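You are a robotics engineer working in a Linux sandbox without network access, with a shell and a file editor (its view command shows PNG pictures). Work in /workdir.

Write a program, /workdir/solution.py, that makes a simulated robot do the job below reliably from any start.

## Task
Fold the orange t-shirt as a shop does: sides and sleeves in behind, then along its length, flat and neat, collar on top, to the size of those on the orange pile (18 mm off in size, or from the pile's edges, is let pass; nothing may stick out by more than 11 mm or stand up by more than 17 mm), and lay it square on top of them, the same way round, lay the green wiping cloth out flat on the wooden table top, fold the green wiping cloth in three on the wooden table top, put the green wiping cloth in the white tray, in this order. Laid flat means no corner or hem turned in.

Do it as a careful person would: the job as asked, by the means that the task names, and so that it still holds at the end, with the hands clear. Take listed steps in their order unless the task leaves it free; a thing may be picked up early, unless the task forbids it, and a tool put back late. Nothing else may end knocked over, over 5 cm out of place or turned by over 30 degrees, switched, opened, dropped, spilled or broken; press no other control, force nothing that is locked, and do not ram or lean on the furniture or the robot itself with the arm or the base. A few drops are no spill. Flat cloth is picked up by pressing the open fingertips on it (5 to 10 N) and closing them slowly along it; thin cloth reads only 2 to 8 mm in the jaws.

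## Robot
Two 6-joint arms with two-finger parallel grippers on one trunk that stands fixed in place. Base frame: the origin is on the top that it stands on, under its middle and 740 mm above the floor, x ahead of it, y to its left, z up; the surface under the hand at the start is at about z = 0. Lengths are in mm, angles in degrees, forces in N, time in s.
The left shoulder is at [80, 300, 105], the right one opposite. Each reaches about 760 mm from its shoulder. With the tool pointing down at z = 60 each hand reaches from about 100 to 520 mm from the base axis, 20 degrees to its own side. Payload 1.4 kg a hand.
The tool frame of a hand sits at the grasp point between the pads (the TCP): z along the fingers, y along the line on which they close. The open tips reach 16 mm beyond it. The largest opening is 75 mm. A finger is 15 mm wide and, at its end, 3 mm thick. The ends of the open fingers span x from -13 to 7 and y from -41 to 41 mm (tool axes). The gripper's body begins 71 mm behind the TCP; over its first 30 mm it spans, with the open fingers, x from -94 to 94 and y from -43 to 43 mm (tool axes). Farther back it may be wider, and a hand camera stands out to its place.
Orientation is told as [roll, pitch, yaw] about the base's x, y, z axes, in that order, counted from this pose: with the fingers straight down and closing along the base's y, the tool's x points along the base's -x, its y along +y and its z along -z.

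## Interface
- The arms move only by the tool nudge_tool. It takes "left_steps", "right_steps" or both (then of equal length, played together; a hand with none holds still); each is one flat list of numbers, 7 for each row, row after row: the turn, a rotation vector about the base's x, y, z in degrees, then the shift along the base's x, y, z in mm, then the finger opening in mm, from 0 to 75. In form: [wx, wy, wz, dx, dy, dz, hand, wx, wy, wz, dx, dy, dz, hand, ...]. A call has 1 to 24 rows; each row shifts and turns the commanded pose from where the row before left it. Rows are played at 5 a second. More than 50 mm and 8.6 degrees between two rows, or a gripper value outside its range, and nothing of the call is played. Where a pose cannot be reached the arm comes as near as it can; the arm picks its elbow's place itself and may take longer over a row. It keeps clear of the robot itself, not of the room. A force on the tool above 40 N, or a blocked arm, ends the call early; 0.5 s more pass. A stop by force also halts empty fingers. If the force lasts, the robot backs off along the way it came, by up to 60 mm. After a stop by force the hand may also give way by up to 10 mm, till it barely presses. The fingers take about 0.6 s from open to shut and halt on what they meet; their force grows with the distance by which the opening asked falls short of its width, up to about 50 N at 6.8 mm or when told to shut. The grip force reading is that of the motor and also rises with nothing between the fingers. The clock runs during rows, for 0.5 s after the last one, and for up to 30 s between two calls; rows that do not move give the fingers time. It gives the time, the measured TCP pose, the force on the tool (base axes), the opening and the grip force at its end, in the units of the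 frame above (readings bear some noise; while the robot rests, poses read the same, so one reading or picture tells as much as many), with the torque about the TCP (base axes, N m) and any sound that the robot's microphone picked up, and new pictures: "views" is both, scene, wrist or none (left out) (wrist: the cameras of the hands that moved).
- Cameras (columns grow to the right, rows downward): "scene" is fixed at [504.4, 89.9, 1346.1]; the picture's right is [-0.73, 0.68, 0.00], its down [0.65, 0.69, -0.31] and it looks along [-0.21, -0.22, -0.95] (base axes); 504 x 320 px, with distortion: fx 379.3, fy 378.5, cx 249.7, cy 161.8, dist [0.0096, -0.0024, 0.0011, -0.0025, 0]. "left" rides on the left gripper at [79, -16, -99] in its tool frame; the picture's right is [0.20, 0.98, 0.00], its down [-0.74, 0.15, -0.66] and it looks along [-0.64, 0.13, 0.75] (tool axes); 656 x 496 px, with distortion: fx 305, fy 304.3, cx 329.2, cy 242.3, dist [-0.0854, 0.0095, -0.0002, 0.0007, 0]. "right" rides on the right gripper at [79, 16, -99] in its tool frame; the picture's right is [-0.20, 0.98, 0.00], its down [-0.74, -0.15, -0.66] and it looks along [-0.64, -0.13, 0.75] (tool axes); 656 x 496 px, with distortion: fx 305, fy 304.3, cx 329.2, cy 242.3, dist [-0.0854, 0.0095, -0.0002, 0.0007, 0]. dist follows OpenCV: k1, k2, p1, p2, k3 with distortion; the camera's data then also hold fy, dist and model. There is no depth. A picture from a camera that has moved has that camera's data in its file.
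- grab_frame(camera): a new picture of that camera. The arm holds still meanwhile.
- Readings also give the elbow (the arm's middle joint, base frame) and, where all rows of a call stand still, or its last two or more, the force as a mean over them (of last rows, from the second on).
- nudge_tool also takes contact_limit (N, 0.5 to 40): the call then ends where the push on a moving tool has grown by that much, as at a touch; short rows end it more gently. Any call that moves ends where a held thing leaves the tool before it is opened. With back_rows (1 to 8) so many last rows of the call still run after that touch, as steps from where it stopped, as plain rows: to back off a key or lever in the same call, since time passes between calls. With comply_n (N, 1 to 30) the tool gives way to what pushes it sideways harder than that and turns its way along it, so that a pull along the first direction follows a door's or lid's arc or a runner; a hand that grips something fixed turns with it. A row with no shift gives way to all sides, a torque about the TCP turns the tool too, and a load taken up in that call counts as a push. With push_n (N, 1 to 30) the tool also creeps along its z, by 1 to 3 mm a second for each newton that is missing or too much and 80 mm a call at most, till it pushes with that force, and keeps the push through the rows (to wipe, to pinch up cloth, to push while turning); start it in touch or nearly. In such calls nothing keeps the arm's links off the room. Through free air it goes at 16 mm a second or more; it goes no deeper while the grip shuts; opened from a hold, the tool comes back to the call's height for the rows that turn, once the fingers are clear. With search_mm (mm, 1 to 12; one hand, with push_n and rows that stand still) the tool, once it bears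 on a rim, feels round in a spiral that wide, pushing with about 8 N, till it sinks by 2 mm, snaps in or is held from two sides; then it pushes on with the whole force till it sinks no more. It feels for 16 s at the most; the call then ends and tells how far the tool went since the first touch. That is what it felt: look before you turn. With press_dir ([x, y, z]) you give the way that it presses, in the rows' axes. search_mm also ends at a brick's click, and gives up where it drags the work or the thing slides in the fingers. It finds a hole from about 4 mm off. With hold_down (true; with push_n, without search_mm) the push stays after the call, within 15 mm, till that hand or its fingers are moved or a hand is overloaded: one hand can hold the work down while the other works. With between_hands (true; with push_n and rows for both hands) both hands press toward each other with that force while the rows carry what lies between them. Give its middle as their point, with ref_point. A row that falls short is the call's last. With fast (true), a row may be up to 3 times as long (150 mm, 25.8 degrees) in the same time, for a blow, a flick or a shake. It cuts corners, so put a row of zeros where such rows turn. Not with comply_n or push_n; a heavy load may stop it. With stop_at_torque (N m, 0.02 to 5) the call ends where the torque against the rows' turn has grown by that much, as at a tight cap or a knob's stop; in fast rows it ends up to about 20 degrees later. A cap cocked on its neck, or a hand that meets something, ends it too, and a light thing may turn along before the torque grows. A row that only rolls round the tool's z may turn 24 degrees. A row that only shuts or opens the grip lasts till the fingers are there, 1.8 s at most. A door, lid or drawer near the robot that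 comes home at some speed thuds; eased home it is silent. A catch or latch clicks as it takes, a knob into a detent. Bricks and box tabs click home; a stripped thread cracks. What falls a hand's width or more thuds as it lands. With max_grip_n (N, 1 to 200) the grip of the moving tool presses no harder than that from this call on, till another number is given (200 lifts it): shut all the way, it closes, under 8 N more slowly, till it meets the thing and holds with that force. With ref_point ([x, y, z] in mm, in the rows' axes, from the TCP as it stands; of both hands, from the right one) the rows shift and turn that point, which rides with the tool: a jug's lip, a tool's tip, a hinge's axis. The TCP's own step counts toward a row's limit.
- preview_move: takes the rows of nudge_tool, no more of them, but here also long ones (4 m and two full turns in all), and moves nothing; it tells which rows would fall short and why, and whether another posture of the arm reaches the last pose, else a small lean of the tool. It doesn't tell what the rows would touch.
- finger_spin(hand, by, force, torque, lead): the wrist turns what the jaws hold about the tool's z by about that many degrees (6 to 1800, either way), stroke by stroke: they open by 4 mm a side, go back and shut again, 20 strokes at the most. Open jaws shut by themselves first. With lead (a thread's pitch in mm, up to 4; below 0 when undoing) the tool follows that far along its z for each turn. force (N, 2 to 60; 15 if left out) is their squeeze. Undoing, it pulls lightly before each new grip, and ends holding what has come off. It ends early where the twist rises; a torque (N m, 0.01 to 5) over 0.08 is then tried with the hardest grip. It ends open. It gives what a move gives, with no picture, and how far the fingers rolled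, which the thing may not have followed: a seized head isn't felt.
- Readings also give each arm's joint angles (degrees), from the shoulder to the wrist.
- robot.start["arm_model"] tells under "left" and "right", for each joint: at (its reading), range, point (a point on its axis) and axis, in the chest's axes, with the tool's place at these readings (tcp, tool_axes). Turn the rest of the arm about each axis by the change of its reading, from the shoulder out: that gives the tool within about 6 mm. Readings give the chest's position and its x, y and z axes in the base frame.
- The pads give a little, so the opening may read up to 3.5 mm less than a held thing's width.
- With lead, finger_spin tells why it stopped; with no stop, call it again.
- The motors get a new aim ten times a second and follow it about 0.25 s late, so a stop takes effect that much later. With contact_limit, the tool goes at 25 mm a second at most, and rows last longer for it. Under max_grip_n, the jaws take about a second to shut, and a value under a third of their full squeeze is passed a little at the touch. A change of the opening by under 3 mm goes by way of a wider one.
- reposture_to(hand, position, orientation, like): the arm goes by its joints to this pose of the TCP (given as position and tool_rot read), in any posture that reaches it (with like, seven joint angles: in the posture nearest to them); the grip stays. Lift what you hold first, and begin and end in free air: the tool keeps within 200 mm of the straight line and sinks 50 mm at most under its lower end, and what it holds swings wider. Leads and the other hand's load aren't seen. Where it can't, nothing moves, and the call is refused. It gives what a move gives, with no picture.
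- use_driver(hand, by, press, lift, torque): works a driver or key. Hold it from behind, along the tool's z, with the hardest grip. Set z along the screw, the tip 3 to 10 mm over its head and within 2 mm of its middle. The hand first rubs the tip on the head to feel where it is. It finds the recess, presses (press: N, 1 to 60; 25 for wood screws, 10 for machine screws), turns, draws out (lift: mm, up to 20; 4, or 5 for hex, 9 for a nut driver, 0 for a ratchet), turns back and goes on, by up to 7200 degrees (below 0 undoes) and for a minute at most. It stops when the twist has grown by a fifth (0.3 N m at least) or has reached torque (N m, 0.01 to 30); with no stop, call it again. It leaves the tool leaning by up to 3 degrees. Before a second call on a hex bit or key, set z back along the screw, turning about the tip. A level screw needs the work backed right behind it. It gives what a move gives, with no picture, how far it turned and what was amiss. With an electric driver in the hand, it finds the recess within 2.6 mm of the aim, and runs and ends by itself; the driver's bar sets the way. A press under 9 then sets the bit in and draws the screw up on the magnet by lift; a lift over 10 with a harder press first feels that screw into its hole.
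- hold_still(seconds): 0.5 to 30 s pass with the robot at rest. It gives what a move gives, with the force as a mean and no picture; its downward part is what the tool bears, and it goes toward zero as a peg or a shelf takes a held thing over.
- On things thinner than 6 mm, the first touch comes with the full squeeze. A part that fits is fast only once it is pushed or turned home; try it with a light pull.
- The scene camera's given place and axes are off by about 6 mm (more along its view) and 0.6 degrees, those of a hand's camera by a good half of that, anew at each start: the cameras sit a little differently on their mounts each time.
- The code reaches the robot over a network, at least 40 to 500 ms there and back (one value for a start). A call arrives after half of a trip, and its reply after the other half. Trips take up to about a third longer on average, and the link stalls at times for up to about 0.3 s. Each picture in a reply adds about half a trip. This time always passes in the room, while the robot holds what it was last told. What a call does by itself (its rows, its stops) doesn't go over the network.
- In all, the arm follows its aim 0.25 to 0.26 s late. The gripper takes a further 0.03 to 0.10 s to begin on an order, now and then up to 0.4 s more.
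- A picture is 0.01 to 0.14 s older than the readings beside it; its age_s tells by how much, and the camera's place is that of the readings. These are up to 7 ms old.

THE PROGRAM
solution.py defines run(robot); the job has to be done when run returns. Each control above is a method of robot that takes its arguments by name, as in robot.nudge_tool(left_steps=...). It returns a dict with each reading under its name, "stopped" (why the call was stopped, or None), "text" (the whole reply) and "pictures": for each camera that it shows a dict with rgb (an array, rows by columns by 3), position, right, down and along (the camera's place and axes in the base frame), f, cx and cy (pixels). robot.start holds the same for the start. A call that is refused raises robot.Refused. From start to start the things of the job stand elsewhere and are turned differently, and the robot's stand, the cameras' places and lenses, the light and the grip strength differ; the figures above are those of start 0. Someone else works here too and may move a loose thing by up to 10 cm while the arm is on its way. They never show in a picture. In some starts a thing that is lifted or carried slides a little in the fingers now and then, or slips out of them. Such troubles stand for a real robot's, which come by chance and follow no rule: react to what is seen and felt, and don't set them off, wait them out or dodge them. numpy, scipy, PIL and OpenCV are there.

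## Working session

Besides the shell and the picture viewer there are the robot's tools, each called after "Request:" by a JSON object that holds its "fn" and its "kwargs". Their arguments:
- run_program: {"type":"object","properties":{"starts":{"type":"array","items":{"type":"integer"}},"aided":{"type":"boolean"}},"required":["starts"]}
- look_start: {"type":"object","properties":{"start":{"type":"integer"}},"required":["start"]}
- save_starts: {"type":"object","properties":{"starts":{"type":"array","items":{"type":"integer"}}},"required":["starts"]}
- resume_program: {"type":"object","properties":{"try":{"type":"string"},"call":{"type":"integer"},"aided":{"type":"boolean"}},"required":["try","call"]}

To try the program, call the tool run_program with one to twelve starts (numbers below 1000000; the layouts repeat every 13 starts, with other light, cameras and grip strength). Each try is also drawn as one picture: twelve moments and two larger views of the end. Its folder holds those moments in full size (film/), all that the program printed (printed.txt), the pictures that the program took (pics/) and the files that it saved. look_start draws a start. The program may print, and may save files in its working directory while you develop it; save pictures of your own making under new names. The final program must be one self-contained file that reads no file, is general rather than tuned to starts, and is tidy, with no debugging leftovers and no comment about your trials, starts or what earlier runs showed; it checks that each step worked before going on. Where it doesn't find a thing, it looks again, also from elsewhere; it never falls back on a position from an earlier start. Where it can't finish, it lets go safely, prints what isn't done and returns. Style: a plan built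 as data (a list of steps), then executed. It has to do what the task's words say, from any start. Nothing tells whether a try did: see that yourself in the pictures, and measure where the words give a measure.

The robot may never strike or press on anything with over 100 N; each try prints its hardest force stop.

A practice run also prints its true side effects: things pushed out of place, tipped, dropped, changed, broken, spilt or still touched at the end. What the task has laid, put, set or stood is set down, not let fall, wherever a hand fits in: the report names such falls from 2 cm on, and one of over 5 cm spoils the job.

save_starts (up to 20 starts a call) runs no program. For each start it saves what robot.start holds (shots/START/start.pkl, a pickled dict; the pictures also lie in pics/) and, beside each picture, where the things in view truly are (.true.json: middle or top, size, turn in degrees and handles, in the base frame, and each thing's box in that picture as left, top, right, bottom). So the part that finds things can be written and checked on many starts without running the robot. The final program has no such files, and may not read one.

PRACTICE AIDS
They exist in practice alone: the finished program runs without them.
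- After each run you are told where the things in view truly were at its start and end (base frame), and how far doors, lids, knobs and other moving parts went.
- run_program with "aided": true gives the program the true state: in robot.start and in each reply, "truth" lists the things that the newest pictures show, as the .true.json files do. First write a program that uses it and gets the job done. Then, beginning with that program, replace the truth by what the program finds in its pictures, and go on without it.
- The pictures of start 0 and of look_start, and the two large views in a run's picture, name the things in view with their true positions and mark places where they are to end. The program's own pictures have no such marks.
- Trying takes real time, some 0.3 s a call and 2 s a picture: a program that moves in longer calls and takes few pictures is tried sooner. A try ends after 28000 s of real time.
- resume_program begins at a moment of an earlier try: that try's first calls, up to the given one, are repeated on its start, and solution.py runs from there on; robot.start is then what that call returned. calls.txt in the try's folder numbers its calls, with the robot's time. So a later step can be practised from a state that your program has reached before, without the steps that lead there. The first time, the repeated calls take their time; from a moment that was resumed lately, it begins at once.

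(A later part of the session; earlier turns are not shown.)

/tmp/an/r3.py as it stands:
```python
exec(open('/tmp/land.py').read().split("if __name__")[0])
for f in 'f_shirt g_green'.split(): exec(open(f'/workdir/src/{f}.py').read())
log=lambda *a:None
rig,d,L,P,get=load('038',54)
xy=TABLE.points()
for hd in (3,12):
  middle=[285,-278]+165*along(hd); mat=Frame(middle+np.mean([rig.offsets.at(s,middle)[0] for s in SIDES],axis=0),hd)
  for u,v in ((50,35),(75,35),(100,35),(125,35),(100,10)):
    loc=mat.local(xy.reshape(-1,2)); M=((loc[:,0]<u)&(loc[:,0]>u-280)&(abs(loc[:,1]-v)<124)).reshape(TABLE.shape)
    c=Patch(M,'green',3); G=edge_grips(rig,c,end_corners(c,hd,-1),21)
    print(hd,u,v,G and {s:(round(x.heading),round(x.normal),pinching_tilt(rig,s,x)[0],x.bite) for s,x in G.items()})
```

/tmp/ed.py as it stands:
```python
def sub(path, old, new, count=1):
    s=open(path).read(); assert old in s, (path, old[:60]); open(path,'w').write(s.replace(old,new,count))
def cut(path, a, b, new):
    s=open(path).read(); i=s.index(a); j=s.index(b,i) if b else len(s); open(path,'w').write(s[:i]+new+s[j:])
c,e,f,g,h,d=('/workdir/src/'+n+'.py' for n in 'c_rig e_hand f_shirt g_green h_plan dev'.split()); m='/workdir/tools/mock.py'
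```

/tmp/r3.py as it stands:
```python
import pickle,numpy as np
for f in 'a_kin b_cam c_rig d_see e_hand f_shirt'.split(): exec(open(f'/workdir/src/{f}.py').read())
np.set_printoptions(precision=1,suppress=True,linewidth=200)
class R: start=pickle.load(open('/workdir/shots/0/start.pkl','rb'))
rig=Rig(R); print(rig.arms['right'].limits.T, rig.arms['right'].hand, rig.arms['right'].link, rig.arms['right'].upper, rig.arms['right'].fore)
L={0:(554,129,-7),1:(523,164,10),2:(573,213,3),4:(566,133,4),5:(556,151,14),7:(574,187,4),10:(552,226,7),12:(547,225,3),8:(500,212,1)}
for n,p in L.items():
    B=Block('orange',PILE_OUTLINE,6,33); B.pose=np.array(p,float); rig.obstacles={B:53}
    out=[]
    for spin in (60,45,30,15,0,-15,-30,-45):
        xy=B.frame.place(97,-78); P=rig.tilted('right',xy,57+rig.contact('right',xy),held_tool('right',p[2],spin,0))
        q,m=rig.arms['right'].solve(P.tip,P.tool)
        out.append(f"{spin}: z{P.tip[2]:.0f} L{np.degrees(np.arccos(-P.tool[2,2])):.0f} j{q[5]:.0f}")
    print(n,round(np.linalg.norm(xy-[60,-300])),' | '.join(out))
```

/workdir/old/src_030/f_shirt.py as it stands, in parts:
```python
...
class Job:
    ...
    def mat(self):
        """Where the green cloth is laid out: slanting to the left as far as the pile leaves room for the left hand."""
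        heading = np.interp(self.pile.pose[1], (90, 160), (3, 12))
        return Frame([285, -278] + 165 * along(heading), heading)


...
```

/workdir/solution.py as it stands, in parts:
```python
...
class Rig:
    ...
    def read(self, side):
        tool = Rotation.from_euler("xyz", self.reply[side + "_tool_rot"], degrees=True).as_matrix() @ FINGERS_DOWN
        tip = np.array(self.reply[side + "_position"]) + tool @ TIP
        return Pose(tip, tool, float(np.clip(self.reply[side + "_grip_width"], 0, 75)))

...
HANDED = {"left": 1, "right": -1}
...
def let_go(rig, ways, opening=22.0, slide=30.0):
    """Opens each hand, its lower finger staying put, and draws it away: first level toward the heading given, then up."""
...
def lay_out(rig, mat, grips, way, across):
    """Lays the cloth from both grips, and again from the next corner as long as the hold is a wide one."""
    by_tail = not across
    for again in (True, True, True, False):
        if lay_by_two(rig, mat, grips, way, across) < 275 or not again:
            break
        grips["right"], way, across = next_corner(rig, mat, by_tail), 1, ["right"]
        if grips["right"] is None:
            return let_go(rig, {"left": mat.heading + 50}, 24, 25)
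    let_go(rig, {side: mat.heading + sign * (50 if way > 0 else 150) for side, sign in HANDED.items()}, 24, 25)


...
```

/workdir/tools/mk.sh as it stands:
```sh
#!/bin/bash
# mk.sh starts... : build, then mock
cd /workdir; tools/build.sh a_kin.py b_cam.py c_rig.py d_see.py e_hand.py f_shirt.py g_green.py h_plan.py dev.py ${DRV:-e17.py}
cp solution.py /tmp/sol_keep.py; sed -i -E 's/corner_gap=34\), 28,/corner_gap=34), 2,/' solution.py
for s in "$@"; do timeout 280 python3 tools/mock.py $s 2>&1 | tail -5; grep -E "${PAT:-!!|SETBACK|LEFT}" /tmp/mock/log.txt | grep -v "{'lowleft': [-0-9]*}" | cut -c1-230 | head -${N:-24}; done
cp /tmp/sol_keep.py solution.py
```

View /workdir/v/a.png

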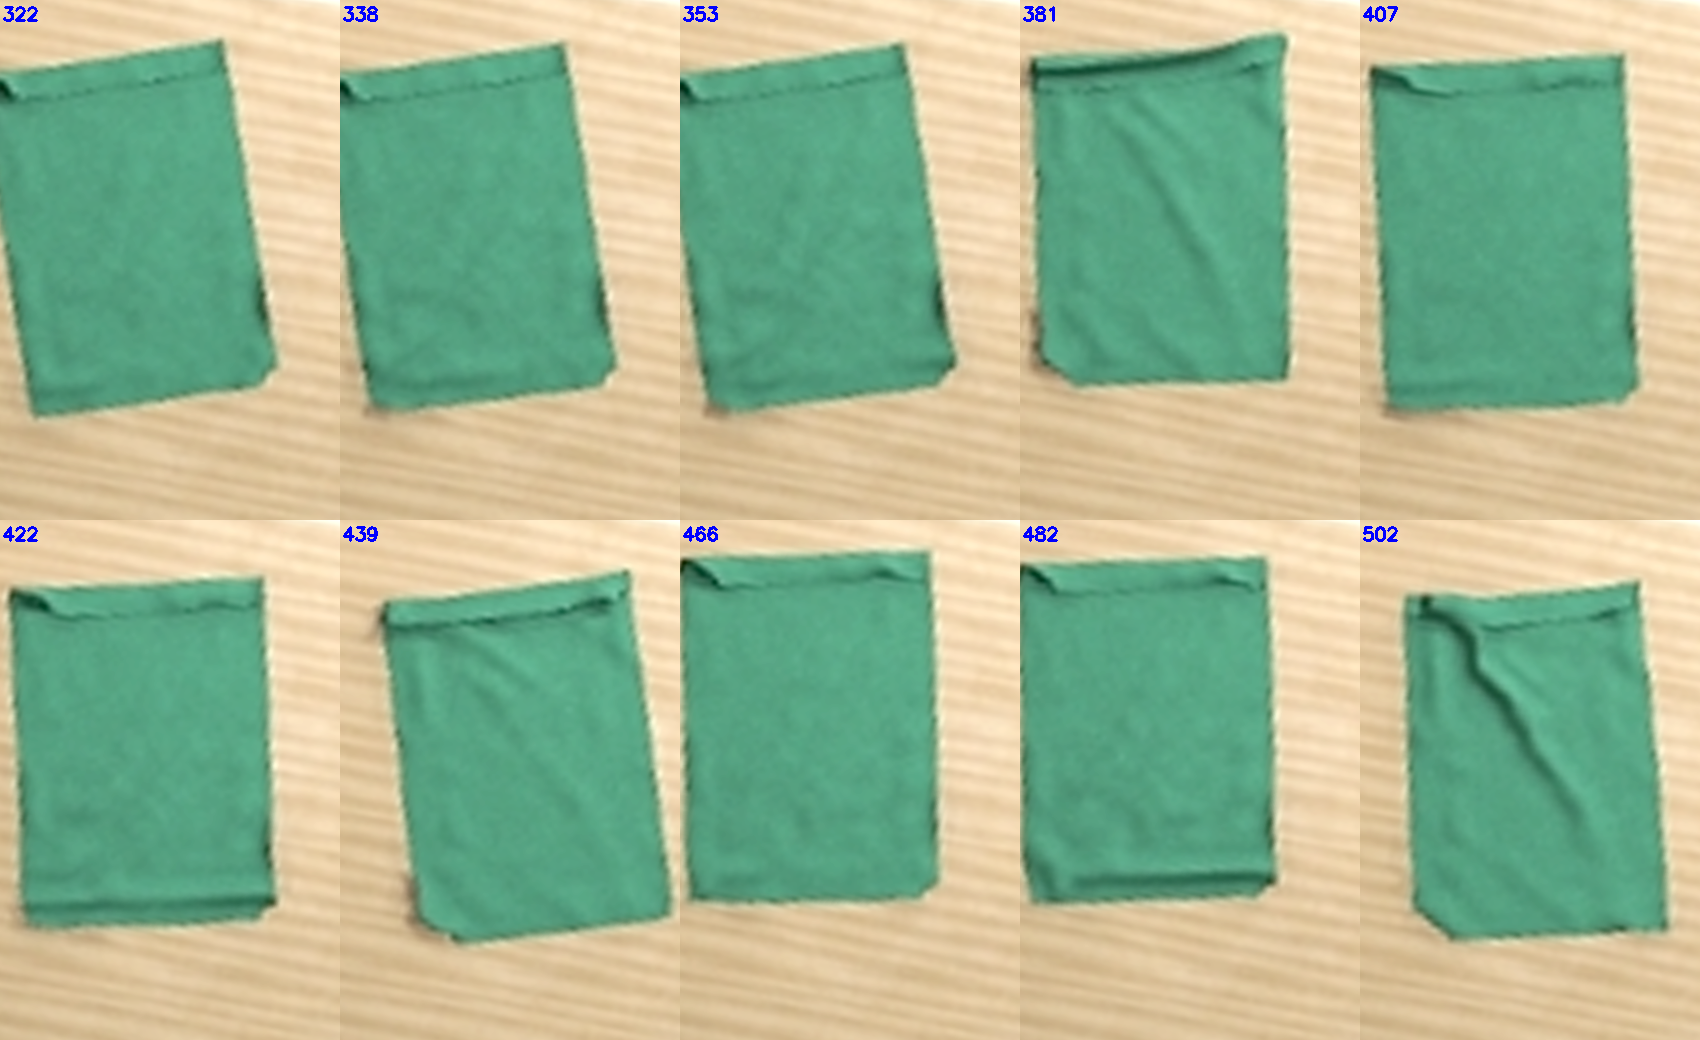

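```bash
cd /workdir && sed -i "s/load('038',54)/load('033',2)/" /tmp/an/r3.py && timeout 100 python3 /tmp/an/r3.py; grep -n "def tilted" -A26 src/c_rig.py; grep -n "def move" -A42 src/c_rig.py; grep -h -B3 -A1 " free .*|l .*|r " runs/038_start7[38]/log.txt | grep -E "carry|free" | awk '{print}' | cut -c1-260 | head -24
```

```text
3 50 35 {'left': (-84, 6, (39, 0), np.float64(22.0)), 'right': (-87, 3, (0, 0), np.float64(22.0))}
3 75 35 {'left': (-72, 18, (39, 0), np.float64(23.0)), 'right': (-106, -16, (0, 0), np.float64(22.0))}
3 100 35 {'left': (-50, 40, (39, 0), np.float64(22.0)), 'right': (-76, 14, (21, 0), np.float64(22.0))}
3 125 35 None
3 100 10 None
12 50 35 {'left': (-73, 17, (27, 0), np.float64(22.0)), 'right': (-82, 8, (0, 0), np.float64(23.0))}
12 75 35 {'left': (-71, 19, (30, 0), np.float64(22.0)), 'right': (-112, -22, (0, 0), np.float64(23.0))}
12 100 35 {'left': (-69, 21, (33, 0), np.float64(22.0)), 'right': (-71, 19, (24, 0), np.float64(23.0))}
12 125 35 {'left': (-68, 22, (36, 0), np.float64(22.0)), 'right': (-70, 20, (36, 0), np.float64(23.0))}
12 100 10 {'left': (-71, 19, (39, 0), np.float64(23.0)), 'right': (-74, 16, (24, 0), np.float64(23.0))}
162:    def tilted(self, side, xy, z, tool, opening=None):
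163-        """A pose with the given axes, tilted as far as its reach demands and raised as far as obstacles do."""
164-        tip = at_height(xy, z)
165-        for share in (0.7, 1.0):
166-            pose = Pose(tip, self.arms[side].eased(tip, tool), opening)
167-            tip = tip + share * max(18 - self.headroom(side, pose), 0) * UP
168-        return Pose(tip, pose.tool, opening)
169-
170-    def stretch(self, side, xy):
171-        return (np.linalg.norm(np.asarray(xy)[:2] - self.arms[side].base[:2]) / 600) ** 3
172-
173-    def contact(self, side, xy):
174-        """What the tip's height reads when it touches the table; the arm sags as it stretches."""
175-        return self.sag[side][0] + self.sag[side][1] * self.stretch(side, xy)
176-
177-    def touched(self, side):
178-        """Learns an arm's sag from the height that it reads while it presses on the table."""
179-        tip, rows = self.read(side).tip, self.touches[side]
180-        if not rows:
181-            rows += [(1.3, 0, 1.3 * self.sag[side][0]), (0, 0.35, 0.35 * self.sag[side][1])]
182-        expected = self.contact(side, tip)
183-        rows.append((1, self.stretch(side, tip), np.clip(tip[2], expected - 12, expected + 10)))
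184-        self.sag[side] = np.linalg.lstsq(np.array(rows)[:, :2], np.array(rows)[:, 2], rcond=None)[0]
185-
186-    def droop(self, pose):
187-        """How a leaning hand hangs in the play of its joints, unseen by the readings: a turn in the tool's axes."""
188-        pull = np.cross(pose.tool[:, 2], -UP)
122:    def move(self, paths, speed=200.0, grip_speed=150.0, **options):
123-        """Plays the waypoints of one hand or both. Tells why it stopped early, else None."""
124-        rows, self.scene = self.rows_along(paths, speed, grip_speed), None
125-        count = len(next(iter(rows.values())))
126-        for first in range(0, count, 24):
127-            steps = {}
128-            for side in rows:
129-                poses = [self.aim[side]] + rows[side][first:first + 24]
130-                steps[side + "_steps"] = [[*turn_between(a.tool, b.tool), *(b.tcp - a.tcp), min(max(b.opening, 0), 75)]
131-                                          for a, b in zip(poses, poses[1:])]
132-                self.aim[side] = poses[-1]
133-            table = np.vstack(list(steps.values()))
134-            extra = dict(options)
135-            if np.linalg.norm(table[:, :3], axis=1).max() > 8.5 or np.linalg.norm(table[:, 3:6], axis=1).max() > 49.5:
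136-                extra["fast"] = True
137-            self.reply = self.robot.nudge_tool(**{k: [float(v) for row in t for v in row] for k, t in steps.items()}, **extra)
138-            short = [line for line in self.reply["text"].splitlines() if "out of reach" in line]
139-            if self.reply["stopped"] or short:
140-                for side in rows:
141-                    here = self.read(side)
142-                    self.aim[side] = Pose(here.tip, here.tool, self.aim[side].opening)
143-                self.adrift |= set(rows)
144-                return self.reply["stopped"] or short[0]
145-        return None
146-
147-    def pose(self, side, xy, z, heading=None, opening=None, lean=0.0, roll=0.0):
148-        """A pose with the fingers as steep as the arm allows, but leaning by at least `lean`."""
149-        arm, tip = self.arms[side], at_height(xy, z)
150-        heading = arm.outward(tip) if heading is None else heading
151-        return Pose(tip, tool_axes(heading, arm.easy_lean(tip, heading, roll, lean), roll), opening)
152-
153-    def headroom(self, side, pose):
154-        """How far the gripper's body and camera are above the table and the obstacles, which are blocks with their heights."""
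155-        hull = pose.hull
156-        xy, floor = hull[:, :2] + self.offsets.at(side, pose.tip)[0], np.zeros(len(hull))
157-        for block, top in self.obstacles.items():
158-            gap = (np.abs(block.frame.local(xy)) - [block.length / 2, block.width / 2]).max(axis=1)
159-            floor = np.maximum(floor, top - 2.5 * np.maximum(gap - 6, 0))
160-        return (hull[:, 2] - floor).min()
161-
162-    def tilted(self, side, xy, z, tool, opening=None):
163-        """A pose with the given axes, tilted as far as its reach demands and raised as far as obstacles do."""
164-        tip = at_height(xy, z)
 62 carry    t=113.3 |l [ 218.4 -187.4  380.3] err[ 3.3 -7.  -0.7] rot[-1.  -0.5 -0.3] F[ 1.5 -3.9  2.5] w2.5 |r [ 259.1 -375.5  384.5] err[1.  6.6 3.5] rot[ 1.1 -0.6  0.6] F[0.3 1.4 1.2] w1.7 
 63 carry    t=118.2 |l [ 613.3 -101.4   48.8] err[-3.9 -6.5  9.4] rot[-1.1 -0.6 -0.6] F[-4.8  2.1 -1.2] w2.5 |r [ 652.7 -292.9   43.7] err[-7.4  3.7  4.3] rot[0.7 0.8 0.8] F[-3.9  0.2 -0.1] w1.9 
 64 free     t=120.2 |l [629.6 -67.7  76.8] err[ -2.2  -0.2 -17.6] rot[ 0.7  1.4 -0. ] F[-0.5  0.7 -1.1] w24.5 |r [ 683.7 -312.7   89.4] err[-0.7  3.  -5. ] rot[0.3 0.4 0.5] F[-2.7  1.  -1.5] w24.4 
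167 carry    t=291.6 |l [ 219.2 -200.7  355.2] err[ 3.5 -9.8 -4.9] rot[-0.7 -0.2 -0.1] F[ 1.2 -4.2  2.9] w2.1 |r [ 281.8 -432.7  361.5] err[3.8 6.8 1.4] rot[ 1.8 -0.1  0.6] F[0.5 2.4 1.2] w2.3 
168 carry    t=295.4 |l [ 469.4 -126.4  157.1] err[0. 0. 0.] rot[0. 0. 0.] F[ 1.4 -1.9  1.6] w0.7 |r [ 532.9 -373.3  160.3] err[0. 0. 0.] rot[0. 0. 0.] F[ 1.  -1.3  0.3] w1.8 stopped in row 15 (left hand): the held thing left the tool; the commanded pose is no
172 free     t=303.5 |l [342.7 -70.6 142.9] err[-5.5 -0.   4.9] rot[-0.6 -0.7 -0.3] F[ 0.4 -1.4 -0.1] w22.3 |r [ 407.8 -388.7   75.1] err[-4.   0.7  0.1] rot[ 0.3  0.3 -0.7] F[ 0.2  1.  -1.6] w22.0 
248 carry    t=440.7 |l [ 210.8 -191.1  381.9] err[ 5.4 -8.7  0.9] rot[-1.4 -0.4 -0.1] F[ 1.5 -4.4  2.1] w2.2 |r [ 255.4 -409.   382.9] err[0.6 6.1 1.9] rot[ 1.8 -0.   0.5] F[0. 2. 1.] w1.8 
249 carry    t=445.7 |l [ 615.  -102.6   44. ] err[-2.2 -7.6  2.2] rot[-1.  -0.3 -0.7] F[ 5.1 -4.2  0.8] w2.2 |r [ 660.9 -323.    45.6] err[-5.8  4.5  3.9] rot[1.  0.3 0.8] F[-1.9  0.3 -0.4] w1.8 
250 free     t=447.9 |l [631.9 -69.9 105.9] err[ 0.2 -2.3  9.1] rot[-0.6 -0.9  0.1] F[ 1.  -1.3  0.5] w24.5 |r [ 691.7 -344.8   99.2] err[0.6 1.8 2.5] rot[ 0.1 -0.4  0.6] F[ 2.8 -0.6 -0.1] w23.8 
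264 carry    t=470.5 |l [645.3 -86.7 401. ] err[-4.2  1.4 20. ] rot[-1.6 -1.7 -0.2] F[-3.1  0.9 -1.5] w2.9 |r [ 688.8 -308.6  377.3] err[-8.1  2.4 -3.7] rot[0.1 0.8 1. ] F[-0.2  0.4 -0.1] w1.7 
265 carry    t=475.1 |l [ 248.3 -182.2   30.9] err[ 0.9 -8.7  2.8] rot[-1.7  0.4 -0.5] F[ 1.  -1.9 -0.9] w2.9 |r [ 295.6 -394.    33.9] err[0.7 2.4 5.8] rot[1.2 0.  0.1] F[ 1.4  1.4 -0.2] w1.7 
266 free     t=477.2 |l [ 219.8 -160.4   72.1] err[  1.8   3.6 -11. ] rot[ 1.2  0.5 -0.2] F[ 0.4  0.8 -0.6] w23.7 |r [ 271.7 -415.9   80.3] err[-0.1  1.2 -2.7] rot[ 1.1  0.4 -0. ] F[ 0.9 -0.1 -0.2] w24.3 
276 carry    t=494.6 |l [ 432.4 -147.    35.2] err[-1.4 -3.4  6.7] rot[-0.8 -0.4 -0.2] F[-3.8  4.3 -0.2] w2.5 |r [ 510.8 -339.6   27.7] err[ 1.7  1.9 10. ] rot[ 1.  -1.3  0.1] F[-0.4  0.3  0.5] w1.6 
278 free     t=497.8 |l [ 480.8 -123.5   65.7] err[ -2.   -0.6 -11.1] rot[0.9 0.8 0.1] F[-0.1 -2.   0.4] w22.4 |r [ 557.5 -341.1   51.5] err[ -0.5  -1.9 -11.2] rot[0.3 1.4 0.1] F[4.8 0.  1. ] w21.6 
299 carry    t=534.2 |l [ 238.4 -189.7   19.6] err[ 1.5 -2.  -5. ] rot[0.5 0.8 0. ] F[ 1.4 -4.7  0.6] w1.3 |r [ 315.6 -367.8   19.3] err[ 1.7 -1.9  3. ] rot[-0.6  0.4  0.1] F[1.1 0.3 1.2] w1.4 
302 free     t=538.6 |l [ 191.1 -197.1   71.7] err[ 3.9  0.4 -8.8] rot[1.  0.4 0.2] F[ 1.1 -1.6 -0.5] w21.3 |r [ 269.1 -389.8   63.6] err[-0.9  2.6 -3.8] rot[ 1.1  0.5 -0. ] F[ 0.8  0.2 -1.5] w21.7 
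 47 carry    t=88.1 |l [ 229.1 -186.2  382.8] err[  3.2 -12.7   1.8] rot[-1.2 -0.6 -0.1] F[ 0.6 -4.2  2.9] w1.6 |r [ 250.9 -389.8  381.2] err[1.8 6.4 0.2] rot[ 1.1 -0.4  0.7] F[-0.2  2.3 -1.5] w2.4 
 48 carry    t=93.0 |l [ 629.9 -137.4   66. ] err[-4.7 -6.5  8.1] rot[-0.6 -0.1 -0.4] F[ 0.6 -1.4  0.6] w1.6 |r [ 651.9 -348.7   60. ] err[-6.   4.8  2.1] rot[0.7 0.7 0.8] F[-1.9  1.2 -0.3] w2.4 
 49 free     t=95.1 |l [ 650.7 -106.3   95.9] err[ -1.3  -1.1 -17. ] rot[0.8 1.2 0.1] F[-2.7  1.9 -0.8] w23.7 |r [ 679.  -370.8   99.3] err[ -1.1   4.2 -13.6] rot[0.3 1.3 0.8] F[ 4.5 -1.5 -0.9] w23.6 
 71 carry    t=132.3 |l [ 658.6 -126.7  397.5] err[-8.9  0.8 16.5] rot[-1.2 -1.7 -0.8] F[-3.9  2.2 -0.3] w1.7 |r [ 687.2 -345.   382.2] err[-3.4  4.5  1.2] rot[-0.3  0.   1. ] F[ 0.1  0.5 -0.2] w1.8 
 72 carry    t=137.5 |l [ 260.  -185.    35.9] err[  1.3 -14.8   0.9] rot[-2.8  0.3 -0.9] F[ 0.3 -3.6  0.8] w1.7 |r [ 280.4 -380.6   37. ] err[-1.5 11.4  2. ] rot[3.1 0.6 0.2] F[ 0.7  1.1 -0.3] w1.8 
 73 free     t=139.8 |l [ 230.7 -156.2   78.5] err[  0.3   1.3 -11.5] rot[ 1.1  0.6 -0.4] F[ 1.5  1.4 -1. ] w24.8 |r [ 257.6 -407.3   86.2] err[ 0.9  3.  -3.8] rot[ 1.1 -0.1 -0.1] F[ 0.2 -0.1 -0.3] w24.0 
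 92 carry    t=171.1 |l [ 442.1 -183.    45.8] err[-1.8 -0.2  7.9] rot[-0.5 -0.3 -0.1] F[-2.4  3.  -0.5] w2.7 |r [ 466.7 -368.1   21.7] err[ 2.5 -1.3  7.3] rot[ 0.1 -1.3  0.3] F[-0.4 -0.1  1.5] w1.3 
 95 free     t=175.9 |l [ 493.1 -172.4   76.5] err[ -2.   -0.4 -15.3] rot[1.1 0.9 0.1] F[-0.1 -0.9 -1.1] w22.2 |r [ 509.8 -373.4   55.4] err[-2.7  0.5 -7.1] rot[0.4 0.7 0.1] F[-2.8  0.2 -1. ] w21.5 
```

```bash
cd /workdir && cat > /tmp/e2.py <<'EOF'
exec(open('/tmp/ed.py').read())
sub(g,'''    let_go(rig, {side: mat.heading + sign * (50 if way > 0 else 150) for side, sign in HANDED.items()}, 24, 25)''',
'''    spread, reach = (15, 52) if way > 0 else (150, 25)
    let_go(rig, {side: mat.heading + sign * spread for side, sign in HANDED.items()}, 24, reach)''')
EOF
python3 /tmp/e2.py; DRV=e21.py PAT='!!|SETBACK|LEFT|END|STEP|way|reach' timeout 100 tools/mk.sh 9; tail -22 solution.py; grep -c "corner_gap=34), 28" solution.py
```

```text
built
At 13 s: lay the green cloth out
At 79 s: lay the green cloth out
At 104 s: lay the green cloth's corners out flat
  setback: the green cloth's corners are out of reach
clock 120.19999999999999 cpu 3.6387062840000004
STEP lay the green cloth out call 10 t 13.4
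way 1 across []
STEP lay the green cloth out call 53 t 79.00000000000001
way 1 across ['left', 'right']
   !! {'raised': [623.0, -106.0, 57.0]}
   !! {'pileleft': (72, [670.0, -84.0, 68.0], [44.0, -104.0])}
LEFT ['lay the green cloth out', "lay the green cloth's corners out flat"] smoothings 0
STEP lay the green cloth's corners out flat call 67 t 104.3
END -1 {1: 0, -1: 20}
SETBACK the green cloth's corners are out of reach
            G.update(base); G.update(variants[k%len(variants)]); log('ROUND',k,variants[k%len(variants)])
            left=execute(plan,rig,job); log('LEFT',[s.aim for s in left],'wall',round(time.time()-rig.robot.t0)); put_down(rig)
            if os.path.exists('/tmp/mock/log.txt') and os.getcwd()=='/tmp/mock': break
            job.lays=[]; job.smoothings=0
    except TimeUp: log('TIMEUP')



def run(robot):
    rig=begin(robot); job=Job(); BUDGET[0]=1170
    find_shirt(rig,job,3); dump(rig); rig.obstacles[job.pile]=PILE_TOP+40
    PHASE[0]='green'; log('ROUND',0)
    try:
        for n in range(20):
            left=execute(PLAN[6:8],rig,job); log('LEFT',[s.aim for s in left],'smoothings',job.smoothings)
            job.smoothings=0; job.lays=[-1]
            if os.getcwd()=='/tmp/mock':
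                global corner_gaps
                keep=corner_gaps; corner_gaps=lambda *a:{1:0,-1:20}; attempt(PLAN[7],rig,job); corner_gaps=keep; return
            attempt(PLAN[6],rig,job)
    except TimeUp: log('TIMEUP')
    raise RuntimeError('end of the practice on the green cloth')
1
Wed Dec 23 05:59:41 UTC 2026
```

```bash
cd /workdir && grep -n -B4 -A2 "'pile'" tools/mock.py | cut -c1-260; grep -n "PILE_TOP" src/*.py | head -5
```

```text
50-                if m<.5 or abs(q[5])>118: msg['limit'+d]=(q.round(),round(m))
51-                if clearance(p)<12: msg['low'+d]=round(clearance(p))
52-                pts=p.tcp+HULL@p.tool.T; ins=(np.abs(PF.local(pts[:,:2]))<[125,110]).all(1)
53-                if p.tip[2]<120 and where('follow') and d=='left' and k==N-1 and p.tip[2]>34: msg['raised']=p.tip.round().tolist()
54:                if ins.any() and pts[ins,2].min()<(72 if w.shirt is None else 45): msg['pile'+d]=(round(pts[ins,2].min()),p.tip.round().tolist(),PF.local(pts[ins,:2])[np.argmin(pts[ins,2])].round().tolist())
55-            if pts[:,1].max()>440: msg['wall']=round(pts[:,1].max())
56-            class G: arms=s.arm
src/e16.py:7:    find_shirt(rig,job,3); dump(rig); rig.obstacles[job.pile]=PILE_TOP+40
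src/e17.py:10:        job.pile.pose=np.array({7:(574,187,4),9:(502,145,9),1:(523,164,10)}[n],float); rig.obstacles[job.pile]=PILE_TOP+40; job.green_at=job.mat.origin; PHASE[0]='green'
src/e17.py:16:    find_shirt(rig,job,3); dump(rig); rig.obstacles[job.pile]=PILE_TOP+40
src/e20.py:10:    find_shirt(rig,job,3); dump(rig); rig.obstacles[job.pile]=PILE_TOP+40
src/e21.py:5:    find_shirt(rig,job,3); dump(rig); rig.obstacles[job.pile]=PILE_TOP+40
```

```bash
cd /workdir && sed -i 's/spread, reach = (15, 52)/spread, reach = (10, 52)/' src/g_green.py && tools/build.sh a_kin.py b_cam.py c_rig.py d_see.py e_hand.py f_shirt.py g_green.py h_plan.py dev.py e21.py
```

```text
built
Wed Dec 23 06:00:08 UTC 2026
```

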